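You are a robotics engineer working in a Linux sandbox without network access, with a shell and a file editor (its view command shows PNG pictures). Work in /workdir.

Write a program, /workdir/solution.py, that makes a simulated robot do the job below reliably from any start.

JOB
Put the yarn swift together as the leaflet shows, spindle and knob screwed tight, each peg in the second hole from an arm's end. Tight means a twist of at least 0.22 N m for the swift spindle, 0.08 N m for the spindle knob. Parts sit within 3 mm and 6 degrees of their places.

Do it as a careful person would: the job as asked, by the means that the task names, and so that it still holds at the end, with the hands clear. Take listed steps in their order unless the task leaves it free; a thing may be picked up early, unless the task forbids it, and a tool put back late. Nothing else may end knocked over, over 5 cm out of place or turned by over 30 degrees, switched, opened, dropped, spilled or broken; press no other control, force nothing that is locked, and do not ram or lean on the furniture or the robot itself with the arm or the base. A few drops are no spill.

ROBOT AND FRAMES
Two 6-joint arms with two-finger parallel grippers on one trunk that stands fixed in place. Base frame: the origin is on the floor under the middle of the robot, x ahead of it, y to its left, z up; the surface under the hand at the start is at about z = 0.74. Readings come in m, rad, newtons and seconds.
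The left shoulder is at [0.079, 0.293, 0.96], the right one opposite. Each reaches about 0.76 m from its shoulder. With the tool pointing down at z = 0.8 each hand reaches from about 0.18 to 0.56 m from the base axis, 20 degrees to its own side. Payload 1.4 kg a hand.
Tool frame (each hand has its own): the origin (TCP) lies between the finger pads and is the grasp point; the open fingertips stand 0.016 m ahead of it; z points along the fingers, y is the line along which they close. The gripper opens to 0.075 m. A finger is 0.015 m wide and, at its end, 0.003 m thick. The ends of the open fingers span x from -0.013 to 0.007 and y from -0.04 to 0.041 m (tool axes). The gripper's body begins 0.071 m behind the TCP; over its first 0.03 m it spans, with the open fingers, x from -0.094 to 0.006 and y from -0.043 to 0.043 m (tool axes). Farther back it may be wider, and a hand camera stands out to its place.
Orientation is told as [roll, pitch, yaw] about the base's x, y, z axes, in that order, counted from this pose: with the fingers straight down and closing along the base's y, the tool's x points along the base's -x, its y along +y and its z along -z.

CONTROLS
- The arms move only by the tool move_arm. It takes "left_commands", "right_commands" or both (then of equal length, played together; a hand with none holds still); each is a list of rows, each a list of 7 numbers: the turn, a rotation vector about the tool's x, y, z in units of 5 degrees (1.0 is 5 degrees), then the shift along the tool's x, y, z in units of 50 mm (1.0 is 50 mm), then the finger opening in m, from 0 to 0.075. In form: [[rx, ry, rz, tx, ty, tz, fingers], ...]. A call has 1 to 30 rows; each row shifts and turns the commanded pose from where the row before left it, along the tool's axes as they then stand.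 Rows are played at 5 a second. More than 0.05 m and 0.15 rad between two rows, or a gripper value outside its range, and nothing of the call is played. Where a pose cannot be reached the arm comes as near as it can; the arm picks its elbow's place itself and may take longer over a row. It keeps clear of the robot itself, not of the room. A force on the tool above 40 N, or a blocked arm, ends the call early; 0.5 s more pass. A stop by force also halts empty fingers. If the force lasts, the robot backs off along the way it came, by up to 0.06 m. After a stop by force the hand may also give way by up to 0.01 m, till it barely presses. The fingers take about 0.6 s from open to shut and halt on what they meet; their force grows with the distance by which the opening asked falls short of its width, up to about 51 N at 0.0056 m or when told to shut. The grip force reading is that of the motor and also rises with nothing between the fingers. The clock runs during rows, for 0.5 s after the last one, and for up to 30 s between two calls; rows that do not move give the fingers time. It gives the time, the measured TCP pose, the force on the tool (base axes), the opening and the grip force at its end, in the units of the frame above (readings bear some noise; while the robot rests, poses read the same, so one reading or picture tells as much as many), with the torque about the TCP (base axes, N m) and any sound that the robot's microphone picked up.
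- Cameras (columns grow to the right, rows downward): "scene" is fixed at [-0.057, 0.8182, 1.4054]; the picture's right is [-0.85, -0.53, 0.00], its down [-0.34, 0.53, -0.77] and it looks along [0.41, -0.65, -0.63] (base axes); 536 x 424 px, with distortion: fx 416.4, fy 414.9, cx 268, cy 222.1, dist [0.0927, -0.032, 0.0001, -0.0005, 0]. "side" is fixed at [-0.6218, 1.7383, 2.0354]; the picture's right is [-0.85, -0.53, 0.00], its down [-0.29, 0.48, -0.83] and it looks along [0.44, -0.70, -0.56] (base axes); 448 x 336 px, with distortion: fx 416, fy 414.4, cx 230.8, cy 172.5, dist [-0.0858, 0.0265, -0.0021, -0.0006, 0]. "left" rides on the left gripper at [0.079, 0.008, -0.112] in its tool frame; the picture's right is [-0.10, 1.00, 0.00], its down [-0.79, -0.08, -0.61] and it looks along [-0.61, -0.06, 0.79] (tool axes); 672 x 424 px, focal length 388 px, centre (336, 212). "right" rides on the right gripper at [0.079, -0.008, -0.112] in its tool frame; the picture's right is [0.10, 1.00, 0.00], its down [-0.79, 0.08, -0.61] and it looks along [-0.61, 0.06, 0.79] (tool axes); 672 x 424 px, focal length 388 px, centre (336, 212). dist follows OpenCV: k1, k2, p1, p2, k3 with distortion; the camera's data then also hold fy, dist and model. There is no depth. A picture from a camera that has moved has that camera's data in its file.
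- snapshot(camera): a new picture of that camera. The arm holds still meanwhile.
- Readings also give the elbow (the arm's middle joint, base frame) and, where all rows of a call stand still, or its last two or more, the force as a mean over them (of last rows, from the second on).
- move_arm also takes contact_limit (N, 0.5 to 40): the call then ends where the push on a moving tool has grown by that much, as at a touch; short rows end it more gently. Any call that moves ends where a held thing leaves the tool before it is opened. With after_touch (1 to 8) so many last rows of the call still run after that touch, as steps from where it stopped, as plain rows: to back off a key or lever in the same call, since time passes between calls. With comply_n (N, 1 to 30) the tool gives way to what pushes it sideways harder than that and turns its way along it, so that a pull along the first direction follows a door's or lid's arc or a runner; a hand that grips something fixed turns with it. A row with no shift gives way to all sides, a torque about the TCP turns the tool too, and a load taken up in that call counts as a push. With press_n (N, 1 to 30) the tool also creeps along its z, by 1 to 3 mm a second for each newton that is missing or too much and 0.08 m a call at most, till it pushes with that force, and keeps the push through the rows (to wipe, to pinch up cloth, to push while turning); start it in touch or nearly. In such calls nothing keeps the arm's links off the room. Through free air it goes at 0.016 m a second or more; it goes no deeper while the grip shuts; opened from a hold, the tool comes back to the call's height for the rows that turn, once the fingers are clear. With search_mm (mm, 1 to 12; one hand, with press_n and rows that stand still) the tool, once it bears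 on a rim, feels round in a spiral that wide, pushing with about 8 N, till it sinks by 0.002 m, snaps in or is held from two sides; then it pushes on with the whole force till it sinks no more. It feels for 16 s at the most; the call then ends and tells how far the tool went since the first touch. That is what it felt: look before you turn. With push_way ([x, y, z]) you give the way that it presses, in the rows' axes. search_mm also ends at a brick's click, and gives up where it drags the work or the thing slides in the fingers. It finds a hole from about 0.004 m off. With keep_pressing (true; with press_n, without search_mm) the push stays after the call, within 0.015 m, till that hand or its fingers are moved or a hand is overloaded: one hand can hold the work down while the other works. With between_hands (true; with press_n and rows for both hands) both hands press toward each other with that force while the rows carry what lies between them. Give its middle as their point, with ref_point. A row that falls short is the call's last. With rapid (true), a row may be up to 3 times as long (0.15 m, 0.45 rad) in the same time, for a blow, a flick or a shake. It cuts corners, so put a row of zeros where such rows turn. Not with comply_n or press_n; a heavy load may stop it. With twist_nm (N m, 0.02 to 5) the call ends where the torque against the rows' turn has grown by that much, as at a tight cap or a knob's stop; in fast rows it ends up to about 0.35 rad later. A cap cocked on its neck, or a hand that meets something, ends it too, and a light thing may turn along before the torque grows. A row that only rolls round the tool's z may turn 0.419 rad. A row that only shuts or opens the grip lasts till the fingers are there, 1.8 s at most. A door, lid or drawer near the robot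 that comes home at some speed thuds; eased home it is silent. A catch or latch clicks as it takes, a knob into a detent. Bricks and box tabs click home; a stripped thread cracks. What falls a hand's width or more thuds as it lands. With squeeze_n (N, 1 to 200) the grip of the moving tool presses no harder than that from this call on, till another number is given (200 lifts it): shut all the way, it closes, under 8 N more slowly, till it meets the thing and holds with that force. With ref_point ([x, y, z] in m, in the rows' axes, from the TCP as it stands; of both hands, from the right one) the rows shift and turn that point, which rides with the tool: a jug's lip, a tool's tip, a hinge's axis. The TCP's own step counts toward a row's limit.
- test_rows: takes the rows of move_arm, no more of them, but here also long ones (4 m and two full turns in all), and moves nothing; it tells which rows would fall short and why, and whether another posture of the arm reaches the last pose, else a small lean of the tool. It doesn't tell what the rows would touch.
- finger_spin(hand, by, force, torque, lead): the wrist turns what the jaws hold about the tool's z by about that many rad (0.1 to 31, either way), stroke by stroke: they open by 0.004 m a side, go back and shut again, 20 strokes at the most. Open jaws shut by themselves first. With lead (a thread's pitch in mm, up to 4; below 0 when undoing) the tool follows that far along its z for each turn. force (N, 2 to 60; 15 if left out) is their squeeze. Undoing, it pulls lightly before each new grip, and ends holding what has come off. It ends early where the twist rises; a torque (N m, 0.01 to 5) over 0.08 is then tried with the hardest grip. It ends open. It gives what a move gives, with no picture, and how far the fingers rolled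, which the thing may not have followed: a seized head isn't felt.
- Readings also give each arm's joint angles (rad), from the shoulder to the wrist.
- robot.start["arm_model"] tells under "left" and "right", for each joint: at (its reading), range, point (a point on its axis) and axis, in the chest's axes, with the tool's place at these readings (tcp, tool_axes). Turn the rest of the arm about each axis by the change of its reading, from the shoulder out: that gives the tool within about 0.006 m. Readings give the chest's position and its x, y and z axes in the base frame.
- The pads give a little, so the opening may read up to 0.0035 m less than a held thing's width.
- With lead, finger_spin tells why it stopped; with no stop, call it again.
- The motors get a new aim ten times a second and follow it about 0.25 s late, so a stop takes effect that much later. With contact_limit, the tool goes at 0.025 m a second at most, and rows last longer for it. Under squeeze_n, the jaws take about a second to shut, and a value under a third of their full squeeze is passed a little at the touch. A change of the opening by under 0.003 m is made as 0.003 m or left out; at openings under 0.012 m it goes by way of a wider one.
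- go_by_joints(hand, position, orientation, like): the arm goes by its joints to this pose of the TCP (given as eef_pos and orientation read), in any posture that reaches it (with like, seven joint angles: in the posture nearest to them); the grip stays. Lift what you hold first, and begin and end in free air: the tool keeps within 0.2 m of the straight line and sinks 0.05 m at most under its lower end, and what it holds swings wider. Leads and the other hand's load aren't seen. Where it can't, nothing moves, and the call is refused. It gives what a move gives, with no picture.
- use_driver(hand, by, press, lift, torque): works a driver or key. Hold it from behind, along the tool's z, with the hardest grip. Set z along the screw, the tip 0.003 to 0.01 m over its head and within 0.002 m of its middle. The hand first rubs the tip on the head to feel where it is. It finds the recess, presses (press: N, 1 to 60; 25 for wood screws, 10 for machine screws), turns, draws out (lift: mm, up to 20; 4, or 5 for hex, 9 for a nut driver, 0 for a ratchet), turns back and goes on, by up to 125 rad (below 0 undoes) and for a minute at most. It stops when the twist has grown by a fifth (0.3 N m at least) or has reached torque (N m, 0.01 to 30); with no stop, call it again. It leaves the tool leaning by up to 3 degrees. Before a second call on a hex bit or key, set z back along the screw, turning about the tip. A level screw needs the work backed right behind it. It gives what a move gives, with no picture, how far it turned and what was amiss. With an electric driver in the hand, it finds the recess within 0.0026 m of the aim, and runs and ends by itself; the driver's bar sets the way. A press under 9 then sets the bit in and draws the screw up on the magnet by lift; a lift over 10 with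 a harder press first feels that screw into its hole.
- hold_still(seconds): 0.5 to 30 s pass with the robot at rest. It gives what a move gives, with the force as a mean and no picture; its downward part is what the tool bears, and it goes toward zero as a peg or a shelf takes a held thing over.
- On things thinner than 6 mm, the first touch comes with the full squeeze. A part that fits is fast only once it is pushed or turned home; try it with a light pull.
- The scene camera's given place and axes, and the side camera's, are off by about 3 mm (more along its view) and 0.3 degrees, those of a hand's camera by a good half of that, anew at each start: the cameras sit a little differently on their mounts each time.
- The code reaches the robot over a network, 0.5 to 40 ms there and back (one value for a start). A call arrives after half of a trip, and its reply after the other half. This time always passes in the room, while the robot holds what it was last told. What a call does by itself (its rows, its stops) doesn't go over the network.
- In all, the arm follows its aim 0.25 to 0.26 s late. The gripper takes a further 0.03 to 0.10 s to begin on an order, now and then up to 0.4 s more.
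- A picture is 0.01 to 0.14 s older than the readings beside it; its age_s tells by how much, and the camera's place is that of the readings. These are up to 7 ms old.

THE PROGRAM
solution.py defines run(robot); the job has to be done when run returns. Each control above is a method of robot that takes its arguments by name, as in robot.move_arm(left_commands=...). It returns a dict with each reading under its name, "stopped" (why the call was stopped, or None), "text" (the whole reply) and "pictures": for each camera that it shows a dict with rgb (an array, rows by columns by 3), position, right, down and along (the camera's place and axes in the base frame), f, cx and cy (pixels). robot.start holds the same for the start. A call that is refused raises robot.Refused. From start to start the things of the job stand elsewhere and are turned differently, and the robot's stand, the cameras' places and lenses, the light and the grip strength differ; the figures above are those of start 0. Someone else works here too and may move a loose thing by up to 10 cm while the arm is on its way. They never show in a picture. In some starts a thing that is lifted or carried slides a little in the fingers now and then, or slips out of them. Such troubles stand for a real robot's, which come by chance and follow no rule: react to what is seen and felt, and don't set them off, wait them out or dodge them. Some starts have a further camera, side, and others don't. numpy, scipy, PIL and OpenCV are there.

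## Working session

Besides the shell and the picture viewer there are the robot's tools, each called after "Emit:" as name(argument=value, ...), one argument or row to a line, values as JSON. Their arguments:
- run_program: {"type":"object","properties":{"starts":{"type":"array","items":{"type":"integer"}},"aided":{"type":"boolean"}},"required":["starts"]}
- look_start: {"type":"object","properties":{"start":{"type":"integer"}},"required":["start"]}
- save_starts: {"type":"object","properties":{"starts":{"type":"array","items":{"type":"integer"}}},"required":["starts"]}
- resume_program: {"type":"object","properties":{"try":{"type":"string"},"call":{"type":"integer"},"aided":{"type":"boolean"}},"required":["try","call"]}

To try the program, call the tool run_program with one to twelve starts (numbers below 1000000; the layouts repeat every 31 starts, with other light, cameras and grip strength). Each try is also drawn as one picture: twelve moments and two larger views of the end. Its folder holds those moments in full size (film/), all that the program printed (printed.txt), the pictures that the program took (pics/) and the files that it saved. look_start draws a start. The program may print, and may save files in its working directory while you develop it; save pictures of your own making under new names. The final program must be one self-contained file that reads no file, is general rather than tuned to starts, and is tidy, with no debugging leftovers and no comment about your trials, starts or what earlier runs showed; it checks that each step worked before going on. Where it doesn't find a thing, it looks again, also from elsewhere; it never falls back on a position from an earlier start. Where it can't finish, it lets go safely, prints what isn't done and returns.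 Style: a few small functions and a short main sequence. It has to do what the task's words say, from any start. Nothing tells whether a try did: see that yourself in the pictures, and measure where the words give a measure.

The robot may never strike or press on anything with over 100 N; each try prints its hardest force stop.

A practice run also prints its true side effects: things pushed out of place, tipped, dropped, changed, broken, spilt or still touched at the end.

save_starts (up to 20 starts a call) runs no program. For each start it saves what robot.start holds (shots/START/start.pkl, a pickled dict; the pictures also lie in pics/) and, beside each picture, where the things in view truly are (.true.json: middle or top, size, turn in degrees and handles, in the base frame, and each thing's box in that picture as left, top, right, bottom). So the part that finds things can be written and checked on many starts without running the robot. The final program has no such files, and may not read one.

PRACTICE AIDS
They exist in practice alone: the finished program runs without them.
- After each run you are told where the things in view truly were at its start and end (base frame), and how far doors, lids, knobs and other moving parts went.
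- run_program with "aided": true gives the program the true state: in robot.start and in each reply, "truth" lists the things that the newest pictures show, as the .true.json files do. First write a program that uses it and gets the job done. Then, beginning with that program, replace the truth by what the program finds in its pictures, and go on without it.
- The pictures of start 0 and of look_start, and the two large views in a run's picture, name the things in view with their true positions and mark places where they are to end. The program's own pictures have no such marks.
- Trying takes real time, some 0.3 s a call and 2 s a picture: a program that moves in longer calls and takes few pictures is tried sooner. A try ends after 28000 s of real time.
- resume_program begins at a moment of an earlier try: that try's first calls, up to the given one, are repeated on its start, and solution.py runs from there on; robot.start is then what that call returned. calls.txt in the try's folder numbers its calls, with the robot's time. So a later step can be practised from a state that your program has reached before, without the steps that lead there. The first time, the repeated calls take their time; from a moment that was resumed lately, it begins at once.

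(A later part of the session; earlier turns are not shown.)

```bash
cd /workdir; cat src/d_kin.py src/e_vision.py
```

```text
# ---------------------------------------------------------------- kinematics

LIMITS = np.array([[-2.583, 3.019], [-1.536, 2.059], [0.34, 3.054], [-1.536, 1.536], [0.035, 3.107], [-2.059, 2.059]])
UPPER, FORE, BEND, WRIST = 0.264, 0.2523, 0.2403, 0.0739
WRIST_TO_TCP = np.array([0.044, 0, 0.1664])
STIFFNESS = np.array([80, 80, 80, 10, 10, 10])


def shoulder(sign):
    return np.array([0.06, 0.3 * sign, 0.96])


def forward(sign, q):
    """The tool's pose and the places of shoulder, elbow and the two wrist joints. sign is 1 for the left arm."""
    out = np.array([np.cos(q[0]), -sign * np.sin(q[0]), 0])

    def leaning(angle):
        return out * np.sin(angle) + Z * np.cos(angle)

    pitch = q[1] + q[2] + q[3]
    joints = shoulder(sign) + np.cumsum([0.02 * out, UPPER * leaning(q[1]), FORE * leaning(q[1] + q[2] - BEND),
                                         WRIST * leaning(pitch)], axis=0)
    ahead = leaning(pitch - np.pi / 2)
    R = np.column_stack([-ahead, np.cross(Z, out), leaning(pitch)])
    R = rot(ahead * sign * (q[4] - np.pi / 2)) @ R @ rot(-Z * sign * q[5])
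    return pose(joints[3] + R @ WRIST_TO_TCP, R), joints


def inverse(sign, T):
    """The joint angles for one tool pose or a stack of them; not a number where it is too far."""
    R = T[..., :3, :3]
    x, y, z = np.moveaxis(T[..., :3, 3] - R @ WRIST_TO_TCP - shoulder(sign), -1, 0)
    turn = np.arctan2(y, x)
    c, s = np.cos(turn), np.sin(turn)
    pitch = np.arctan2(R[..., 0, 2] * c + R[..., 1, 2] * s, R[..., 2, 2]) % (2 * np.pi)
    lean = np.arcsin(np.clip(R[..., 1, 2] * c - R[..., 0, 2] * s, -1, 1))
    ahead = np.stack([-c * np.cos(pitch), -s * np.cos(pitch), np.sin(pitch)], -1)
    roll = np.arctan2((ahead * R[..., 1]).sum(-1), -(ahead * R[..., 0]).sum(-1))
    r, h = np.hypot(x, y) - 0.02 - WRIST * np.sin(pitch), z - WRIST * np.cos(pitch)
    fold = (r * r + h * h - UPPER ** 2 - FORE ** 2) / (2 * UPPER * FORE)
    elbow = np.arccos(np.where(np.abs(fold) > 1, np.nan, fold))
    lift = np.arctan2(r, h) - np.arctan2(FORE * np.sin(elbow), UPPER + FORE * fold)
    return np.stack([-sign * turn, lift, elbow + BEND, pitch - lift - elbow - BEND, np.pi / 2 + sign * lean, -sign * roll], -1)


def sprung(sign, T, wrench):
    """The joints are springs: this is the command under which the tool, held at T, exerts that force and torque."""
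    q = inverse(sign, T)
    if np.isnan(q).any():
        return T
    T = forward(sign, q)[0]
    slopes = np.array([gap(T, forward(sign, q + step)[0]) / 1e-5 for step in 1e-5 * np.eye(6)])
    return forward(sign, q + slopes @ wrench / STIFFNESS)[0]


def slack(q):
    """How far the joints are from their nearest end, in rad."""
    return np.nan_to_num(np.minimum(q - LIMITS[:, 0], LIMITS[:, 1] - q).min(-1), nan=-1.0)


# ---------------------------------------------------------------- pictures

def sample(image, pixels):
    pixels = np.asarray(pixels, np.float32)
    flat = pixels.reshape(-1, 2)
    flat = np.resize(flat, (len(flat) // 1000 + 1, 1000, 2))
    values = cv2.remap(image, flat, None, cv2.INTER_LINEAR, borderMode=cv2.BORDER_REPLICATE)
    return values.reshape((-1,) + image.shape[2:])[:pixels[..., 0].size].reshape(pixels.shape[:-1] + image.shape[2:])


def warmth(rgb):
    """Above zero for wood, below it for the blue table."""
    return (rgb[..., 0] - rgb[..., 2]) / (rgb[..., 0] + rgb[..., 2] + 12)


def stated_pose(picture):
    axes = np.column_stack([picture[k] for k in ("right", "down", "along")])
    return pose(picture["position"], Rotation.from_matrix(axes).as_matrix())


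class View:
    """A picture, freed of distortion, with its camera (x right, y down, z along)."""

    def __init__(self, picture, camera):
        self.camera = camera
        self.f = np.array([picture["f"], picture.get("fy", picture["f"])])
        self.centre = np.array([picture["cx"], picture["cy"]]) - 0.5
        rgb = np.asarray(picture["rgb"], np.float32)
        if "dist" in picture:
            K = np.array([[self.f[0], 0, self.centre[0]], [0, self.f[1], self.centre[1]], [0, 0, 1]])
            rgb = cv2.undistort(rgb, K, np.asarray(picture["dist"], float))
        self.rgb = cv2.GaussianBlur(rgb, (0, 0), 0.7)
        self.soft = cv2.GaussianBlur(rgb, (0, 0), 1.6)
        self.size = np.array(rgb.shape[1::-1])

    def project(self, points):
        local = apply(inv(self.camera.T), points)
        return local[..., :2] / np.maximum(local[..., 2:], 1e-3) * self.f + self.centre

    def shows(self, pixels, rim=4):
        return ((pixels > rim) & (pixels < self.size - 1 - rim)).all(-1)

    def hidden(self, points, thing, margin):
        """Which of the points lie behind the thing, grown by a margin."""
        back = inv(thing.T)
        eye = apply(back, self.camera.p)
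        rays = apply(back, points) - eye
        behind = np.zeros(len(points), bool)
        near = np.flatnonzero(np.linalg.norm(np.cross(unit(rays), eye), axis=1) < thing.shape.radius + 0.003)
        for planes, _ in thing.shape.hulls if len(near) else []:
            rate = rays[near] @ planes[:, :3].T
            cut = (margin - planes[:, :3] @ eye - planes[:, 3]) / np.where(np.abs(rate) < 1e-12, 1e-12, rate)
            enter, leave = np.where(rate < 0, cut, 0).max(1), np.where(rate >= 0, cut, 1).min(1)
            behind[near] |= (enter > 0) & (enter < np.minimum(leave, 1 - (8 * margin + 0.001 if margin > 0 else 0)))
        return behind

    def edges(self, thing, others, spacing=4.0):
        """The edges of the thing that this picture should show: their rows, outward normals, and which are outline."""
        rows, T = thing.shape.edges, thing.T
        sight = unit(apply(inv(T), self.camera.p) - rows[:, :3])
        facing = np.c_[(sight * rows[:, 6:9]).sum(1), (sight * rows[:, 9:12]).sum(1)]
        hole = rows[:, 12] == HOLE
        outline = ((facing[:, 0] > 0) != (facing[:, 1] > 0)) & ~hole
        keep = outline | ((rows[:, 12] == SHARP) & (facing.min(1) > 0.1)) | (hole & (facing[:, 0] > 0.3))
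        rows, outline, hole, sight = rows[keep], outline[keep], hole[keep], sight[keep]
        corner = rows[:, 6:9] + rows[:, 9:12]
        rim = unit(np.cross(sight, rows[:, 3:6]))
        rim = np.where(outline[:, None], rim * np.sign((rim * corner).sum(1, keepdims=True)), unit(corner))
        corners = apply(T, rows[:, :3])
        rows[:, :3] += rows[:, 14:15] * (rim - corner)
        points = apply(T, rows[:, :3])
        pixels = self.project(points)
        along = self.project(points + rows[:, 3:6] @ T[:3, :3].T * rows[:, 13:14]) - pixels
        normals = unit(along) @ [[0, 1], [-1, 0]]
        outward = np.where(hole[:, None], rows[:, 9:12], corner) @ T[:3, :3].T
        normals *= np.where(((self.project(points + outward * 1e-3) - pixels) * normals).sum(1) < 0, -1, 1)[:, None]
        shown = self.shows(pixels)
        run = np.cumsum(np.linalg.norm(along, axis=1) * shown * np.where(hole, 2, 1)) // spacing
        keep = np.flatnonzero(shown & (np.diff(run, prepend=-1) > 0))
        for other in [thing] + others:
            if len(keep):
                keep = keep[~self.hidden(corners[keep], other, -0.0003 if other is thing else other.shape.margin)]
        return rows[keep], normals[keep], outline[keep]

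    def probe(self, pixels, normals, outline, holes, reach):
        """How far along its normal each model edge is from the likeliest edge in the picture, and how strong that is."""
        steps = np.arange(-reach - 3, reach + 4)
        line = pixels[:, None] + normals[:, None] * steps[:, None]
        side = (normals @ [[0, 1], [-1, 0]])[:, None] * np.where(holes, 0.5, 1.3)[:, None, None]
        rgb = sum(sample(self.rgb, line + side * k) for k in (-1, 0, 1)) / 3
        slope = (rgb[:, 4:-2] - rgb[:, 2:-4]) / 2
        to_table = np.clip((warmth(rgb[:, :-6]) - warmth(rgb[:, 6:])) / 0.2, 0, 1)
        strength = np.sqrt((slope ** 2).mean(2))
        strength = np.where(outline[:, None], 0.5 * strength + to_table * np.maximum(slope[..., 2] - slope[..., 0], 0), strength)
        strength = np.where(holes[:, None], np.maximum(slope[..., :2].mean(2), 0), strength)
        middle = strength[:, 1:-1]
        peaks = np.where((middle >= strength[:, :-2]) & (middle > strength[:, 2:]), middle, 0)
        best = (np.minimum(peaks, 40) * np.exp(-1.2 * (steps[4:-4] / reach) ** 2)).argmax(1)
        i = np.arange(len(best))
        low, top, high = strength[i, best], strength[i, best + 1], strength[i, best + 2]
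        offset = steps[4:-4][best] + np.clip(0.5 * (high - low) / np.maximum(2 * top - low - high, 1e-6), -0.5, 0.5)
        return offset, np.clip((peaks[i, best] * np.sqrt(100 / np.clip(rgb.mean((1, 2)), 30, 100)) - 2) / 8, 0, 1)

    def flow(self, thing, rows):
        """The pixels of these edge points, and how they move as the thing shifts and turns."""
        points = apply(thing.T, rows[:, :3])
        pixels = self.project(points)
        shift = np.stack([(self.project(points + axis * 1e-5) - pixels) / 1e-5 for axis in np.eye(3)], 2)
        return pixels, np.concatenate([shift, np.cross((points - thing.p)[:, None], shift)], 2)

    def search(self, thing, edges, doubt):
        """The step, within the doubt, that lays the thing's edges best on those of the picture."""
        rows, normals, outline = edges
        pixels, flow = self.flow(thing, rows)
        root = np.linalg.cholesky(doubt + 1e-12 * np.eye(6))
        J = np.einsum("pi,pik->pk", normals, flow) @ root
        worth = np.sqrt(np.einsum("pi,ij,pj->p", J, np.linalg.inv(J.T @ J + 50 * np.eye(6)), J))
        picked = np.searchsorted(np.cumsum(worth) / worth.sum(), (np.arange(120) + 0.5) / 120)
        pixels, flow, normals, outline, holes = (part[picked] for part in (pixels, flow, normals, outline, rows[:, 12] == HOLE))
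        _, sizes, ways = np.linalg.svd((flow @ root).reshape(-1, 6) / np.sqrt(len(picked)), full_matrices=False)
        counts = np.round(np.minimum(3 * sizes[:4] / 2.5, [14, 12, 5, 2])).astype(int)
        if counts[0] < 2:
            return np.zeros(6)
        grid = np.array(list(itertools.product(*[np.linspace(-3, 3, 2 * n + 1) if n > 1 else [0] for n in counts])))
        grid = grid[np.linalg.norm(grid, axis=1) < 3.3]
        steps = grid @ ways[:4] @ root.T
        places = pixels + np.einsum("pik,sk->spi", flow, steps)
        inside, outside = sample(self.soft, places - 2.5 * normals), sample(self.soft, places + 2.5 * normals)
        contrast = np.where(holes, (outside - inside).mean(2), np.abs(inside - outside).mean(2))
        score = 0.6 * np.clip(contrast / 40, 0, 1) + outline * np.clip((warmth(inside) - warmth(outside)) / 0.25, 0, 1)
        return steps[(score.mean(1) - 0.01 * (grid ** 2).sum(1)).argmax()]

    def fit(self, thing, others, doubt):
        """Where this picture shows the thing, starting from where it is believed to be."""
        trial = Thing(thing.name, thing.shape, thing.T)
        edges = self.edges(trial, others)
        if len(edges[0]) < 12:
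            return None
        total = self.search(trial, edges, doubt)
        range_error = np.r_[thing.p - self.camera.p, 0, 0, 0] * 0.0007 / thing.shape.radius
        model_error = MODEL_ERROR + np.outer(range_error, range_error)
        for reach in (8, 6, 4, 3, 3):
            trial.local = moved(thing.T, total[:3], total[3:])
            rows, normals, outline = self.edges(trial, others)
            if len(rows) < 12:
                return None
            pixels, flow = self.flow(trial, rows)
            coarse = np.hypot(1, rows[:, 15:] * self.f[0] / norm(trial.p - self.camera.p) / 1.2)
            J = np.einsum("pi,pik->pk", normals / coarse, flow)
            offset, weight = self.probe(pixels, normals * coarse, outline, rows[:, 12] == HOLE, reach)
            step = np.zeros(6)
            for scale in np.array([0.6, 0.4, 0.25, 0.2]) * reach:
                w = weight / (1 + ((offset - J @ step) / scale) ** 2) ** 2 / 1.5 ** 2
                information = J.T @ (J * w[:, None])
                cap = np.linalg.inv(np.eye(6) + information @ model_error)
                pull = cap @ (J.T @ (w * offset) + information @ total)
                information = cap @ information
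                step = doubt @ np.linalg.solve(np.eye(6) + information @ doubt, pull) - total
            total = total + step
        met = (np.abs(offset - J @ step) < 1.5) & (weight > 0.25)
        known = 4 * np.linalg.inv(doubt + LEEWAY)
        weakest = eigh(J[met].T @ J[met] + known, J.T @ J + known, eigvals_only=True)[0]
        return Sighting(moved(thing.T, total[:3], total[3:]), information, np.average(met, weights=1 + 2 * (outline | (rows[:, 12] == HOLE))), weakest, len(met))


class Sighting(NamedTuple):
    """A fitted pose, with the share of the edges that were met: in all, and in the least supported direction."""
    T: np.ndarray
    information: np.ndarray
    met: float
    weakest: float
    count: int

    @property
    def quality(self):
        return self.met + 0.5 * min(self.weakest, 0.6) - 0.3


MODEL_ERROR = np.diag(np.square([0.00015] * 3 + [0.001] * 3))
LEEWAY = np.diag(np.square([0.0015] * 3 + [0.008] * 3))
```

```bash
cd /workdir; cat src/f_hand.py src/g_bench.py src/h_plan.py
```

```text
# ---------------------------------------------------------------- hands

OPEN = 0.075
ARM_ERRORS = [0.03] * 5 + [0.07] + [0.03] * 4 + [0.006] * 3 + [0.012] * 2 + [0.005] * 3
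WOBBLE = [0.0006] * 3 + [0.0026] * 3


class Arm(Thing):
    """The tool's pose by its reading, with the joints' offsets and sag and the errors of the base and the tool."""

    def __init__(self, sign):
        super().__init__("arm", local=np.zeros(len(ARM_ERRORS)))
        self.sign, self.read, self.cache = sign, None, None

    def true(self, read, errors=None):
        e = self.local if errors is None else errors
        q = inverse(self.sign, read)
        if np.isnan(q).any():
            return read
        T, joints = forward(self.sign, q)
        out = np.array([np.cos(q[0]), -self.sign * np.sin(q[0]), 0])
        load = np.r_[(joints[:3] - T[:3, 3]) @ out, (joints[3] - T[:3, 3]) @ np.cross(Z, out)]
        T = forward(self.sign, q + e[:6] + np.r_[0, e[6:10] * load, 0])[0] @ pose(e[15:])
        return moved(T, e[10:13], np.r_[e[13:15], 0], shoulder(self.sign))

    def note(self, read):
        self.read, self.cache = read, {}

    @property
    def T(self):
        if "T" not in self.cache:
            self.cache["T"] = self.true(self.read)
        return self.cache["T"]

    def nudge(self, step):
        self.local = self.local + step
        self.cache.pop("T", None)

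    def own_slope(self):
        if "slope" not in self.cache:
            steps = self.local + 1e-5 * np.eye(len(self.local))
            self.cache["slope"] = np.column_stack([gap(self.T, self.true(self.read, e)) / 1e-5 for e in steps])
        return self.cache["slope"]


def line(A, B, stride, turn=0.14):
    """The poses of the rows that lead straight from A to B."""
    d = gap(A, B)
    count = int(np.ceil(max(norm(d[:3]) / stride, norm(d[3:]) / min(turn, 9 * stride), 1e-3)))
    return [between(A, B, (i + 1) / count) for i in range(count)]


class Trouble(Exception):
    """A step did not go as planned."""


class Hand(Thing):
    """A gripper with its camera. It is told true poses, and works out the readings that go with them."""

    def __init__(self, robot, side, belief):
        self.robot, self.belief, self.sign = robot, belief, 1 if side == "left" else -1
        self.arm = belief.enter(Arm(self.sign), ARM_ERRORS)
        super().__init__(side, carrier=self.arm)
        belief.enter(self, WOBBLE)
        self.grip, self.held = OPEN, None
        self.note(robot.start)
        self.command, self.lag = self.arm.read, np.zeros(6)
        mount = inv(self.arm.read) @ stated_pose(robot.start["pictures"][side])
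        self.camera = belief.enter(Thing("camera", local=mount, carrier=self), [0.002] * 3 + [0.003] * 3)

    def note(self, reply):
        R = Rotation.from_euler("xyz", reply[self.name + "_orientation"]).as_matrix() @ DOWN
        read = pose(reply[self.name + "_eef_pos"], R)
        if self.arm.read is not None:
            keep = np.exp(-norm(gap(self.arm.read, read) * [8, 8, 8, 2, 2, 2]) - 0.02)
            self.local = between(np.eye(4), self.local, keep)
            self.belief.loosen(self, np.multiply(WOBBLE, np.sqrt(1 - keep ** 2)), keep)
            self.belief.loosen(self.arm, np.multiply(ARM_ERRORS, 0.02 * np.sqrt(1 - keep)))
        self.arm.note(read)
        self.reply, self.force = reply, np.array(reply[self.name + "_contact_force"])
        self.opening = reply[self.name + "_opening"]
        self.shape = gripper(round(self.opening * 500) * 2)

    def picture(self):
        return View(self.robot.snapshot(camera=self.name)["pictures"][self.name], self.camera)

    def reading(self, T):
        """The reading at which the tool truly is at T."""
        read = T
        for _ in range(4):
            d = gap(self.arm.true(read) @ self.local, T)
            read = moved(read, d[:3], d[3:])
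        return read

    def pushing(self, T, force, point):
        """The command under which the tool, held at T, pushes with that force at that point."""
        return sprung(self.sign, self.reading(T), np.r_[force, np.cross(point - T[:3, 3], force)])

    def joints(self, poses):
        """The joint readings, roughly, for true poses of the tool."""
        return inverse(self.sign, poses) - self.arm.local[:6]

    def play(self, path, grip=None, **options):
        """Set the fingers if a grip is given; then go through these readings, one a row, commanding ahead by the lag."""
        aims = [self.command]
        if grip is not None:
            self.grip, aims = grip, aims * 2
        for T in path:
            aims += line(aims[-1], moved(T, self.lag[:3], self.lag[3:]), 0.049, 0.44 if "rapid" in options else 0.14)
        for first in range(0, len(aims) - 1, 30):
            part = aims[first:first + 31]
            steps = [inv(A) @ B for A, B in zip(part, part[1:])]
            rows = [[*map(float, np.r_[np.degrees(rotvec(d)) / 5, d[:3, 3] / 0.05]), self.grip] for d in steps]
            self.note(self.robot.move_arm(**{self.name + "_commands": rows}, **options))
            self.command = part[-1]
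            stopped = self.reply["stopped"]
            if stopped or norm(gap(self.command, self.arm.read)[:3]) > 0.06:
                self.rest()
                raise Trouble(f"the {self.name} arm was stopped: {stopped or 'it fell short'}")

    def rest(self):
        """Take the load off the arm: its command becomes the pose that it has."""
        here = {"position": "_eef_pos", "orientation": "_orientation", "like": "_joint angles"}
        self.command, self.lag = self.arm.read, np.zeros(6)
        self.note(self.robot.go_by_joints(hand=self.name, **{key: self.reply[self.name + v] for key, v in here.items()}))

    def trim(self):
        """Make up, from now on, for what friction and load keep the tool behind its command in free air."""
        self.lag = gap(self.arm.read, self.command)

    def go(self, *poses, stride=0.02):
        path = [self.arm.read]
        for T in poses:
            path += line(path[-1], self.reading(T), stride)
        self.play(path[1:])

    def settle(self, T, within, tries=3):
        """Go to T in free air, and correct till it is that near."""
        for _ in range(tries):
            d = gap(self.T, T)
            if max(norm(d[:2]), abs(d[2]) / 2, norm(d[3:]) / 12) < within:
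                break
            self.trim()
            self.go(T)

    def fingers(self, opening):
        self.grip = float(np.clip(opening, 0, OPEN))
        self.play([self.arm.read])


# ---------------------------------------------------------------- the bench: what is on it, and keeping track of that

SLIDE = np.array([0.001, 0.001, 0.0001, 0.001, 0.001, 0.01])
SLIP = np.array([0.001, 0.0001, 0.001, 0.004, 0.02, 0.002])


class Bench:
    def __init__(self, robot):
        self.robot, self.belief, self.things, self.fixtures = robot, Belief(), [], [Thing("stand", STAND)]
        self.hands = [Hand(robot, side, self.belief) for side in ("left", "right")]
        for hand in self.hands:
            view = View(robot.start["pictures"][hand.name], hand.camera)
            self.sight(view, Thing("fingers", finger_outline(hand.sign), carrier=hand), [])

    def sight(self, view, thing, others):
        """Fit the thing to the picture. True if it is seen, False if it is not where it should be, None if hidden."""
        doubt = 2 * self.belief.doubt(thing, view.camera) + LEEWAY
        play = SLIP if thing.carrier in self.hands else SLIDE
        found = view.fit(thing, others, doubt)
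        if found is None:
            return None
        if found.quality < 0.8:
            axes = thing.own_slope()
            again = view.fit(thing, others, doubt + axes @ np.diag(np.square(4 * play)) @ axes.T)
            found = again if again and again.quality > found.quality + 0.1 else found
        for size in (0.5, 1, 2, 4, 0) if found.quality > 0.55 else ():
            if self.belief.surprise(thing, view.camera, found.T, found.information) < 12:
                self.belief.observe(thing, view.camera, found.T, found.information)
                return True
            self.belief.loosen(view.camera.carrier, np.multiply(WOBBLE, min(size, 1)))
            if thing.slot:
                self.belief.loosen(thing, play * size)
        return False

    def look(self, hand):
        view = hand.picture()
        everything = self.things + self.fixtures + self.hands
        shown = {thing: len(view.edges(thing, [hand])[0]) for thing in self.things}
        if hand.held:
            self.belief.loosen(hand.held, SLIP * 0.3)
        seen = {}
        for _ in range(2):
            for thing in sorted(self.things, key=shown.get, reverse=True):
                if shown[thing] and seen.get(thing, False) is False:
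                    seen[thing] = self.sight(view, thing, [other for other in everything if other is not thing])
        return seen


# ---------------------------------------------------------------- room to move, and ways to hold things

CELL, CORNER = 0.002, np.array([-0.1, -0.8])
MARGINS = (0.002, 0.005, 0.01, 0.02)
CROWDING = np.array([np.inf, 2.0, 0.6, 0.15, 0.0])
JOINT_MARGINS = np.array([0.1, 0.1, 0.25, 0.06, 0.1, 0.12])


class Relief:
    """The height of the things on the table, cell by cell, grown by each of the margins."""

    def __init__(self, things):
        top = np.zeros((550, 850), np.float32)
        pieces = [apply(thing.T, corners) for thing in things for _, corners in thing.shape.hulls]
        for corners in sorted(pieces, key=lambda corners: corners[:, 2].max()):
            cv2.fillConvexPoly(top, cv2.convexHull(self.cells(corners)[:, ::-1].copy()), corners[:, 2].max())
        discs = [cv2.getStructuringElement(cv2.MORPH_ELLIPSE, (2 * round(m / CELL) + 1,) * 2) for m in MARGINS]
        self.tops = np.dstack([np.maximum(cv2.dilate(top, disc) + m, TABLE - 0.001) for m, disc in zip(MARGINS, discs)])

    @staticmethod
    def cells(points):
        return np.clip(np.round((points[..., :2] - CORNER) / CELL), 0, [549, 849]).astype(np.int32)

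    def crowding(self, poses, points):
        """For each pose, the cost of how near these points come to anything."""
        points = points @ np.swapaxes(poses[:, :3, :3], 1, 2) + poses[:, None, :3, 3]
        cells = self.cells(points)
        return CROWDING[(points[..., 2:] > self.tops[cells[..., 0], cells[..., 1]]).all(1).sum(1)]


def strain(hand, poses):
    """For each pose of the tool, the cost of how near the joints are to their ends."""
    q = hand.joints(poses)
    spare = np.nan_to_num(np.minimum(q - LIMITS[:, 0], LIMITS[:, 1] - q), nan=-1.0) / JOINT_MARGINS
    return np.where(spare.min(-1) > 1, (1.5 / np.maximum(spare, 1) ** 2).sum(-1), np.inf)


def hand_skin(opening):
    return gripper(round(opening * 500) * 2).skin


def cost(hand, poses, relief, opening):
    """For each pose of the tool, how awkward it is; infinite if it is out of reach or in something's way."""
    total = strain(hand, poses)
    reached = np.isfinite(total)
    total[reached] += relief.crowding(poses[reached], hand_skin(opening))
    return total


class Grip(NamedTuple):
    """How a kind of part is held."""
    width: float
    depth: float  # how far ahead of the TCP the fingers pinch it
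    floor: float  # the fingertips stay above this z of the part
    pitch: float  # the lean of the hand that shows its fit best
    offsets: tuple = (0.0,)  # places along a bar
    necks: tuple = ()  # places along its axis, with their widths, for when it lies on its side


class Way(NamedTuple):
    """One way to hold a part: the hand faces by the yaw, leans forward by the pitch and sideways by the lean."""
    yaw: float
    pitch: float
    offset: float
    width: float
    lean: float = 0.0

    @property
    def opening(self):
        return self.width + (0.013 if self.lean else 0.02)


FOOT_GRIP = Grip(0.044, 0.004, -0.007, 0.25, (0, 0.037, 0.05, -0.05, 0.075, -0.075))
ARM_GRIP = Grip(0.032, 0.008, -0.005, 0.25, (0, 0.031, 0.045, -0.045, 0.07, -0.07, 0.1, -0.1))
GRIPS = {"lower foot": FOOT_GRIP, "upper foot": FOOT_GRIP, "lower arm": ARM_GRIP, "upper arm": ARM_GRIP,
         "spindle": Grip(0.034, 0.003, -0.021, 0.15, necks=((-0.012, 0.034), (0.027, 0.008), (-0.039, 0.008))),
         "ring": Grip(0.03, 0.011, -0.0035, 0.15), "knob": Grip(0.03, 0.006, -0.0075, 0.0, necks=((0, 0.03),)),
         "peg": Grip(0.0156, 0.002, 0.026, 0.15, necks=((0.003, 0.012),))}
PITCHES = (-0.3, 0, 0.15, 0.3, 0.45, 0.6, 0.75, 0.9)
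TURNS = np.arange(24) * np.pi / 12


def is_bar(thing):
    return thing.shape.radius > 0.12


def lies(thing):
    return abs(thing.T[2, 2]) < 0.6


def tool_at(yaw, pitch):
    return rot(Z * yaw) @ rot(-Y * pitch) @ DOWN


def ways_to_hold(thing):
    """Every way to hold the thing as it lies or stands."""
    grip, product = GRIPS[thing.name], itertools.product
    if is_bar(thing):
        return [Way(*way) for way in product((0, np.pi), PITCHES, grip.offsets, [grip.width], (0, -0.18, 0.18))]
    if lies(thing):
        ways = [Way(yaw, pitch, *neck) for yaw, pitch, neck in product((0, np.pi), np.arange(-0.9, 0.91, 0.1), grip.necks)]
        return [way for way in ways if not thing.shape.contains(apply(inv(thing.T) @ grasp(thing, way), hand_skin(way.width + 0.006)))]
    return [Way(yaw, pitch, 0, grip.width) for yaw, pitch in product(TURNS, PITCHES)]


def grasp(thing, way):
    """The pose of the tool for one of those ways."""
    grip, T, yaw = GRIPS[thing.name], thing.T, way.yaw
    depth = 0.009 if lies(thing) and way.width < 0.02 else grip.depth
    below = (0.016 - depth) * np.cos(way.pitch) + 0.007 * abs(np.sin(way.pitch)) + 0.015 * abs(way.lean)
    yaw += heading(T[:3, 0]) if is_bar(thing) else heading(T[:3, 2]) if lies(thing) else 0
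    along = np.cos(yaw) * X + np.sin(yaw) * Y
    if lies(thing):
        pinch = apply(T, Z * way.offset)
        pinch[2] = max(pinch[2], TABLE + 0.002 + below)
    else:
        pinch = apply(T, Z * (grip.floor + below)) + way.offset * unit(along - T[:3, 2] * (along @ T[:3, 2]))
    R = rot(along * way.lean) @ tool_at(yaw, way.pitch)
    return pose(pinch - R[:, 2] * depth, R)


def before(T):
    """Where the tool waits and looks before a grasp at T."""
    return raised(T @ pose(-0.025 * Z), 0.025)


def variants(thing, T):
    """The poses in which the thing looks the same as at T."""
    return np.array([T @ pose(R=rot(Z * turn)) for turn in ((0, np.pi) if is_bar(thing) else TURNS)])


def clockwise_runs(costs):
    """For each of the turns, how many that are not ruled out follow each other clockwise from it."""
    return np.array([np.argmin(np.r_[np.roll(np.isfinite(costs[::-1]), i + 1), False]) for i in range(len(costs))])


def delivery(hand, thing, holds, width, goals, rise, relief):
    """For each hold (the tool in the thing's frame) and each goal, the cost of setting the thing there from above."""
    poses = (goals[None] @ holds[:, None]).reshape(-1, 4, 4)
    above = poses.copy()
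    above[:, 2, 3] += rise
    total = strain(hand, above) / 2 + 1.5 * np.abs(np.arcsin(np.clip(-poses[:, 2, 0], -1, 1)) - GRIPS[thing.name].pitch)
    reached = np.isfinite(total)
    total[reached] += cost(hand, poses[reached], relief, width + 0.012)
    return total.reshape(len(holds), len(goals))


def pickups(hands, thing, relief):
    """The ways in which the hands can take the thing up: cost, hand and way."""
    found = []
    for opening, group in itertools.groupby(sorted(ways_to_hold(thing), key=lambda way: way.opening), lambda way: way.opening):
        ways = list(group)
        poses = np.array([grasp(thing, way) for way in ways])
        waits = np.array([before(T) for T in poses])
        dislike = [15 * abs(way.offset) + (way.offset < 0) + 15 * abs(way.lean) if is_bar(thing) else 0 for way in ways]
        for hand in hands:
            total = dislike + cost(hand, poses, relief, opening) + cost(hand, waits, relief, opening) / 3
            total += 0.15 * np.nan_to_num(np.abs(hand.joints(waits) - hand.joints(hand.T))).max(1)
            found += [(value, hand, way) for value, way in zip(total, ways) if np.isfinite(value)]
    return found


def plan_move(options, thing, goal, rise, relief):
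    """Of these pickups, the cheapest one that also takes the thing to the goal."""
    best, goals, known = (np.inf, None, None), variants(thing, goal), {}
    for value, hand, way in sorted(options, key=lambda option: option[0]):
        if value >= best[0]:
            break
        key = (hand, way[1:4]) if not is_bar(thing) and not lies(thing) else (hand, way[:4])
        if key not in known:
            hold = inv(thing.T) @ grasp(thing, way._replace(lean=0))
            known[key] = delivery(hand, thing, hold[None], way.width, goals, rise, relief).min()
        if value + known[key] < best[0]:
            best = (value + known[key], hand, way)
    return best


def within_reach(hand, read):
    """This reading, drawn towards the arm's base or away from it till the arm can get there."""
    out = unit((read[:3, 3] - shoulder(hand.sign)) * [1, 1, 0])
    for shift in sorted(np.arange(-0.25, 0.1, 0.01), key=abs):
        if slack(inverse(hand.sign, moved(read, out * shift))) > 0.04:
            return moved(read, out * shift)
    return None


def route(hand, goal, relief):
    """Readings that lead to the goal: up, across by the joints as low as is safe, and down."""
    points = hand.shape.skin
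    if hand.held:
        points = np.vstack([points, apply(hand.held.local, hand.held.shape.skin)])
    ends, error = (hand.arm.read, hand.reading(goal)), (inv(hand.arm.read) @ hand.T, inv(hand.reading(goal)) @ goal)
    lowest = [apply(T, points)[:, 2].min() for T in (hand.T, goal)]
    best = (np.inf, None)
    for height, bow in itertools.product((0.765, 0.79, 0.82, 0.85, 0.88, 0.91, 0.94), (0, -0.3, 0.3)):
        tops = [within_reach(hand, raised(T, max(height - low, 0))) for T, low in zip(ends, lowest)]
        if any(T is None for T in tops):
            continue
        qa, qb = inverse(hand.sign, np.array(tops))
        shares = np.linspace(0, 1, int(np.abs((qb - qa) * [1.2, 1.2, 1, 1, 1, 1]).max() / 0.115) + 2 + 3 * (bow != 0))
        q = qa + np.outer(shares, qb - qa) + np.outer(np.sin(np.pi * shares), bow * np.array([0, 1, -1.2, 0.2, 0, 0]))
        across = [forward(hand.sign, joints)[0] for joints in q]
        path = line(ends[0], tops[0], 0.03)[:-1] + across + line(tops[1], ends[1], 0.025)
        dense = np.array([between(A, B, k) @ between(*error, share) for A, B, share in zip(across, across[1:], shares)
                          for k in (0.33, 0.67, 1)])
        near = [np.linalg.norm(dense[:, :3, 3] - T[:3, 3], axis=1) < 0.03 for T in (hand.T, goal)]
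        crowding = relief.crowding(dense, points)
        total = 8 * np.where(near[0] | near[1], np.where(crowding > 2, np.inf, 0), crowding).max() + 0.05 * len(path)
        if slack(q).min() > 0.02 and total < best[0]:
            best = (total, path)
    if best[1] is None:
        raise Trouble(f"the {hand.name} hand finds no clear way")
    return best[1]
```

```bash
cd /workdir; cat src/i_steps.py
```

```text
# ---------------------------------------------------------------- taking, carrying and fitting parts

def obstacles(bench, *but):
    return Relief([thing for thing in bench.things + bench.fixtures if thing not in but])


def travel(bench, hand, T):
    """Bring the tool to T, after getting the other hand out of the way."""
    for other in bench.hands:
        park = pose([0.17, 0.56 * other.sign, 0.95], tool_at(1.15 * other.sign, 0.1))
        if other is not hand and norm(other.p - park[:3, 3]) > 0.08:
            other.lag = np.zeros(6)
            other.play(route(other, park, obstacles(bench)))
    hand.lag = np.zeros(6)
    hand.play(route(hand, T, obstacles(bench, hand.held)))


def must_see(bench, hand, *things):
    seen = bench.look(hand)
    for thing in things:
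        if seen.get(thing) is False and not thing.carrier:
            raise Trouble(f"the {thing.name} is not where it was")


def reach_for(bench, hand, thing, way):
    """Put the open fingers round the thing."""
    hand.grip = way.opening
    travel(bench, hand, before(grasp(thing, way)))
    must_see(bench, hand, thing)
    hand.trim()
    hand.go(raised(grasp(thing, way), 0.02), raised(grasp(thing, way), 0.005))
    must_see(bench, hand, thing)
    hand.settle(grasp(thing, way), 0.001, tries=2)


def close_on(bench, hand, thing, width):
    """Shut the fingers, which centres the thing between them and turns it flat against them."""
    hand.fingers(0)
    if abs(hand.opening - width) > 0.004:
        raise Trouble(f"the fingers have not closed on the {thing.name}")
    local = inv(hand.T) @ thing.T
    if is_bar(thing):
        local = moved(local, turn=swing(local[:3, 1], Y * np.sign(local[1, 1])))
    else:
        local = moved(local, turn=swing(local[:3, 2], unit(local[:3, 2] * [1, 0, 1])))
    ahead = np.r_[unit(np.cross(hand.T[:3, 1], Z)) @ hand.T[:3, :3], 0, 0, 0]
    spread = np.vstack([np.diag([0.0007, 0.0007, 0.0007, 0.008, 0.02, 0.008]), 0.0015 * ahead])
    bench.belief.put(thing, moved(local, -Y * local[1, 3]), spread, hand)
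    hand.held = thing


def take(bench, hand, thing, way):
    reach_for(bench, hand, thing, way)
    close_on(bench, hand, thing, way.width)
    hand.go(raised(hand.T, 0.02), within_reach(hand, raised(hand.T, 0.035)), stride=0.012)
    must_see(bench, hand, thing)


def let_go(bench, hand, carrier=None):
    thing, hand.held = hand.held, None
    hand.fingers(hand.opening + 0.014)
    bench.belief.hand_over(thing, carrier)
    bench.belief.loosen(thing, [0.001] * 3 + [0.01] * 3)


def withdraw(bench, hand):
    hand.go(raised(hand.T, 0.02), within_reach(hand, before(hand.T)))
    return bench.look(hand)


def best_variant(bench, hand, goal, rise):
    thing = hand.held
    goals = variants(thing, goal)
    costs = delivery(hand, thing, inv(thing.local)[None], hand.opening, goals, rise, obstacles(bench, thing))[0]
    if not np.isfinite(costs.min()):
        raise Trouble(f"the {thing.name} can't be brought to its place as it is held")
    return goals[np.argmin(costs - clockwise_runs(costs) * (thing.name == "knob"))]


def set_down(bench, hand, goal):
    """Put the held thing on the table."""
    thing = hand.held
    goal = best_variant(bench, hand, goal, 0.02)
    travel(bench, hand, raised(goal, 0.02) @ inv(thing.local))
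    must_see(bench, hand, thing)
    hand.trim()
    hand.go(raised(goal, -0.002) @ inv(thing.local), stride=0.007)
    let_go(bench, hand)
    bench.belief.observe(thing, ROOM, goal, np.diag(1 / np.square([1, 1, 0.0003, 0.003, 0.003, 1])))
    withdraw(bench, hand)


class Joint(NamedTuple):
    """Where a part goes on its base."""
    base: Thing
    seat: np.ndarray
    entry: float  # how far above its seat the part begins to engage
    mouth: float = 0.0  # where on the part's axis that happens
    male: bool = False
    rest: float = 0.0  # how far above its seat it stays until it is screwed down


def height(thing, joint):
    return (inv(joint.base.T @ joint.seat) @ thing.T)[2, 3]


class Fit:
    """The held part over its seat. Places are in mm from where it begins to engage, leans in degrees, pushes in N."""

    def __init__(self, bench, hand, joint):
        self.bench, self.hand, self.thing, self.joint = bench, hand, hand.held, joint
        goal = best_variant(bench, hand, raised(joint.base.T @ joint.seat, joint.rest), joint.entry + 0.02)
        self.seat = inv(joint.base.T) @ raised(goal, -joint.rest)
        tool = goal @ inv(self.thing.local)
        ahead = unit(np.cross(tool[:3, 1], Z))
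        ahead *= -1 if is_bar(self.thing) and ahead @ (tool - goal)[:3, 3] < -0.01 else 1
        self.axes = np.column_stack([ahead, np.cross(Z, ahead), Z])

    def part(self, place, lean=(0, 0)):
        T = moved(self.joint.base.T @ self.seat, self.axes @ place / 1000 + Z * self.joint.entry)
        return moved(T, turn=self.axes @ np.radians([-lean[1], lean[0], 0]), about=apply(T, Z * self.joint.mouth))

    def tool(self, place, lean=(0, 0)):
        return self.part(place, lean) @ inv(self.thing.local)

    def play(self, *steps):
        """Each step is a place, then a lean and a push if there are any."""
        def command(place, lean=(0, 0), push=(0, 0, 0)):
            return self.hand.pushing(self.tool(place, lean), self.axes @ push, apply(self.part(place), Z * self.joint.mouth))
        self.hand.play([command(*step) for step in steps])

    def look(self, touched=False):
        if touched:
            self.bench.belief.loosen(root(self.joint.base), SLIDE)
        must_see(self.bench, self.hand, self.joint.base)

    def feel(self):
        """Touch down beside the hole. The height found there also corrects the range, which the camera judges poorly."""
        self.play([(0, 6, 4)], [(0, 6, 1)], [(0, 6, -2)], [(0, 6, -2), (0, 0), (0, 0, -2)])
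        thing, error = self.thing, self.place[2] / 1000
        P('>> feel', self.place.round(1))
        if abs(error) < 0.006:
            self.bench.belief.loosen(thing, [np.r_[unit(thing.local[:3, 3] - self.hand.camera.local[:3, 3]) * error, 0, 0, 0]])
            self.bench.belief.observe(thing, self.joint.base, raised(thing.T, -error), np.diag([0, 0, 0.0003 ** -2, 0, 0, 0]))

    @property
    def place(self):
        return (apply(self.thing.T, Z * self.joint.mouth) - apply(self.part((0, 0, 0)), Z * self.joint.mouth)) @ self.axes * 1000


def cross_lap(bench, hand, joint):
    """Lay the held foot into the other's notch: tilted, so that first one pair of walls and then the other find each other."""
    fit = Fit(bench, hand, joint)
    travel(bench, hand, fit.tool((4, -26, 17), (7, 0)))
    for attempt in range(4):
        fit.look()
        hand.trim()
        hand.go(fit.tool((4, -12, 8), (7, 0)))
        fit.look()
        hand.trim()
        fit.play([(4, -12, 3), (7, 0)], [(4, -12, -2.5), (7, 0)], [(2, -12, -2.5), (7, 0)], [(0, -12, -2.5), (7, 0), (-1, 0, 0)],
                 [(0, -12, -5), (4, 3), (-1, 0, -0.5)], [(0, -12, -8), (1, 6), (-1, 0, -1)], [(0, -11, -11), (0, 10), (-0.5, 0, -1)],
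                 [(0, -10, -12), (0, 11), (0, 0, -1)])
        P('>> lap1', fit.place.round(1))
        if fit.place[2] < -6:
            fit.play([(0, -5, -13), (0, 11), (0, 0.7, -1)], [(0, 0, -14), (0, 11), (0, 1.4, -1)], [(0, 0, -14.5), (0, 11), (0, 2, -1)],
                     [(0, 0, -16), (0, 7), (0, 2, -1.5)], [(0, 0, -17), (0, 3), (0, 2, -2)], [(0, 0, -19), (0, 0), (0, 1.5, -3)],
                     [(0, 0, -21), (0, 0), (0, 0, -5)], [(0, 0, -21), (0, 0), (0, 0, -1)])
            fit.look(touched=True)
            P('>> lap2', fit.place.round(1))
            if height(fit.thing, joint) < 0.003:
                return True
        hand.go(raised(hand.T, 0.008 - fit.place[2] / 1000), fit.tool((4, -26, 17), (7, 0)), stride=0.012)
        bench.belief.loosen(joint.base, SLIDE * 2)
    return False


def peck(fit, u, v, lean):
    """Set the part down lightly near its hole. If it leans, its low side may dip in, and is followed as it is set upright."""
    if not lean:
        fit.play([(u + 0.5, v, 4)], [(u + 0.5, v, 1)], [(u + 0.5, v, -1.5)], [(u - 0.5, v, -1), (0, 0), (0, 0, -2.5)])
    else:
        fit.play([(u, v - 1.5, 5), (0, lean / 2)], [(u, v - 1.5, 3), (0, lean)], [(u, v - 1.5, -1.5), (0, lean)],
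                 [(u, v - 1, -1), (0, lean), (0, 0, -2)], *[[(u, v, -1), (0, lean * k), (0, 0.7, -2)] for k in (1, 0.66, 0.33, 0)],
                 [(u, v, -1), (0, 0), (0, 0, -2.5)])
    P('>> peck', fit.thing.name, lean, np.round([u, v], 1), fit.place.round(1))
    return fit.place[2] < -min(4, 600 * (fit.joint.entry - fit.joint.rest))


def plug(bench, hand, joint):
    """Put the held part's tenon into its hole, or its hole on the pin."""
    fit, rng = Fit(bench, hand, joint), np.random.default_rng(0)
    view = (0, -25 * (not joint.male), 16)
    lean = (9 if is_bar(fit.thing) else 14) * (1 if joint.male else -1)
    travel(bench, hand, fit.tool(view))
    for attempt in range(6):
        fit.look(touched=attempt > 0)
        hand.trim()
        hand.go(fit.tool((0, 0, 10)), fit.tool((0, 0, 5)))
        fit.look()
        hand.trim()
        offsets = rng.normal(0, 1, (6, 2)) * [1.2, 0.7] * np.minimum(attempt + np.arange(6) / 4, 1.3)[:, None]
        if any(peck(fit, u, v, lean * (k % 3 == 2)) for k, (u, v) in enumerate(offsets)):
            hand.go(fit.tool(fit.place * [0, 0, 1]))
            fit.look(touched=True)
            P('>> sunk', fit.place.round(1))
            if fit.place[2] < -2 and norm(fit.place[:2]) < 5:
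                depth = (joint.rest - joint.entry) * 1000
                heights = np.linspace(fit.place[2], depth, int(abs(depth - fit.place[2]) / 4) + 2)
                fit.play(*[[(0, 0, h), (np.cos(2 * k), np.sin(2 * k)), (0, 0, -0.7)] for k, h in enumerate(heights)],
                         [(0, 0, depth), (0, 0), (0, 0, -3)], [(0, 0, depth)])
                fit.look(touched=True)
                P('>> home', fit.place.round(1), depth)
                return True
        hand.go(raised(hand.T, 0.008 - fit.place[2] / 1000), fit.tool(view), stride=0.012)
    return False


def root(thing):
    return root(thing.carrier) if thing.carrier else thing


LEAD = 0.00125 / (2 * np.pi)


class Screwing:
    """A hand that turns a part clockwise on its thread. Angles count from where a stroke begins."""

    def __init__(self, bench, hand, thing, joint, hold):
        self.bench, self.hand, self.thing, self.joint, self.width = bench, hand, thing, joint, GRIPS[thing.name].width
        runs = clockwise_runs(cost(hand, variants(thing, thing.T) @ hold, obstacles(bench, thing), self.width + 0.016))
        self.hold, self.span = pose(R=rot(Z * TURNS[runs.argmax()])) @ hold, TURNS[max(runs.max() - 1, 0)]

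    @property
    def angle(self):
        return wrap(heading((self.thing.T @ self.hold)[:3, 1]) - heading(self.hand.T[:3, 1]) - 2) + 2

    def path(self, end, press):
        poses = [self.thing.T @ pose(R=rot(-Z * angle)) @ self.hold
                 for angle in np.linspace(self.angle, end, int(abs(end - self.angle) / 0.39) + 2)]
        return [self.hand.pushing(T, -Z * press, self.thing.p) for T in poses]

    def turn(self, end, press):
        """Turn on to that angle while pressing down. Gives the twist that is left at the end."""
        hand, thing, start = self.hand, self.thing, self.angle
        hand.lag = np.zeros(6)
        hand.play(self.path(end, press)[not hand.grip:], grip=0.0 if hand.grip else None, rapid=True)
        if abs(hand.opening - self.width) > 0.004:
            raise Trouble(f"the fingers have lost the {thing.name}")
        thing.local = raised(thing.local, -np.clip(LEAD * (self.angle - start), 0, max(height(thing, self.joint), 0)))
        return hand.reply[hand.name + "_ft_torque"][2]

    def back(self):
        """Let go, turn back to where the strokes begin, and look."""
        self.hand.play(self.path(self.angle, 0)[1:])
        self.hand.play(self.path(0, 0)[1:], grip=self.width + 0.014, rapid=True)
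        self.bench.belief.loosen(root(self.thing), SLIDE * [1, 1, 1, 1, 1, 3])
        self.bench.belief.loosen(self.thing, [0.0001, 0.0001, 0.0002, 0.002, 0.002, 0])
        self.bench.look(self.hand)
        NOTE(self.bench, 'turned', self.thing, self.joint.base.T @ self.joint.seat)
        versus(self.bench, 'lower foot', 'lower arm', 'spindle')

    def tighten(self, torque):
        """Long strokes bring the part near its seat. Then it is felt for; pressing keeps the feet from turning along."""
        resisted, aim = 0, self.angle
        for _ in range(200):
            if aim > self.span - 0.01 + 0.2 * (resisted > 0):
                self.back()
                aim = 0
            step = 0.04 if resisted else np.clip((height(self.thing, self.joint) - 0.0019) / LEAD, 0.14, max(self.span - aim, 0.14))
            aim += step
            twist = self.turn(aim, min(4 + 4 * resisted, 14) if self.joint.male else 3)
            P('>> twist', round(aim, 2), round(self.angle, 2), twist, '%.1f' % (height(self.thing, self.joint) * 1000), self.hand.force, self.hand.arm.read[2, 3])
            if resisted and twist > torque * (1 if resisted < 6 else 0.75):
                return True
            resisted = (resisted + 1) * (twist > 0.12)
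        return False


def rests(bench, thing, relief, count):
    """Some free places on the table where the thing could be put for a while."""
    rng = np.random.default_rng(0)
    places = np.c_[rng.uniform([0.26, -0.3], [0.58, 0.5], (1500, 2)), np.full(1500, thing.p[2])]
    poses = np.array([pose(p, rot(Z * yaw) @ thing.T[:3, :3]) for p, yaw in zip(places, rng.uniform(-np.pi, np.pi, 1500))])
    return poses[relief.crowding(poses, thing.shape.skin) == 0][:count]


def fetch(bench, thing, goal, rise):
    """Take the thing up so that it can go to the goal; if no one grasp will do, move it to a better place first."""
    for _ in range(3):
        relief = obstacles(bench, thing)
        options = pickups(bench.hands, thing, relief)
        total, hand, way = plan_move(options, thing, goal, rise, relief)
        P('PLAN', thing.name, '%.1f' % total, hand and hand.name, way and np.round(way, 3))
        best = (total - 5, None)
        for rest in rests(bench, thing, relief, 40) if total > 8 and thing.name != "peg" else ():
            there = Thing(thing.name, thing.shape, rest)
            first = plan_move(options, thing, rest, 0.02, relief)
            if first[0] < best[0]:
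                both_moves = first[0] + plan_move(pickups(bench.hands, there, relief), there, goal, rise, relief)[0]
                best = min(best, (both_moves, rest, *first[1:]), key=lambda plan: plan[0])
        if best[1] is None:
            break
        P('PLAN relay %.1f' % best[0], best[1][:3, 3], best[2].name, np.round(best[3], 3))
        take(bench, best[2], thing, best[3])
        set_down(bench, best[2], best[1])
    if hand is None:
        raise Trouble(f"no plan for the {thing.name}")
    take(bench, hand, thing, way)
    return hand


def mount(bench, thing, joint, fit=plug):
    hand = fetch(bench, thing, joint.base.T @ raised(joint.seat, joint.rest), joint.entry + 0.02)
    if not fit(bench, hand, joint):
        raise Trouble("not in")
    let_go(bench, hand, joint.base)
    seat = min(variants(thing, joint.seat), key=lambda T: norm(gap(T, thing.local)[3:]))
    yaw = gap(seat, thing.local)[5] * is_bar(thing)
    bench.belief.put(thing, moved(seat, Z * joint.rest, Z * yaw), [0.0003, 0.0003, 0.0015, 0.01, 0.01, 0.03 * is_bar(thing)], joint.base)
    withdraw(bench, hand)
    NOTE(bench, 'left', thing, joint.base.T @ joint.seat)
```

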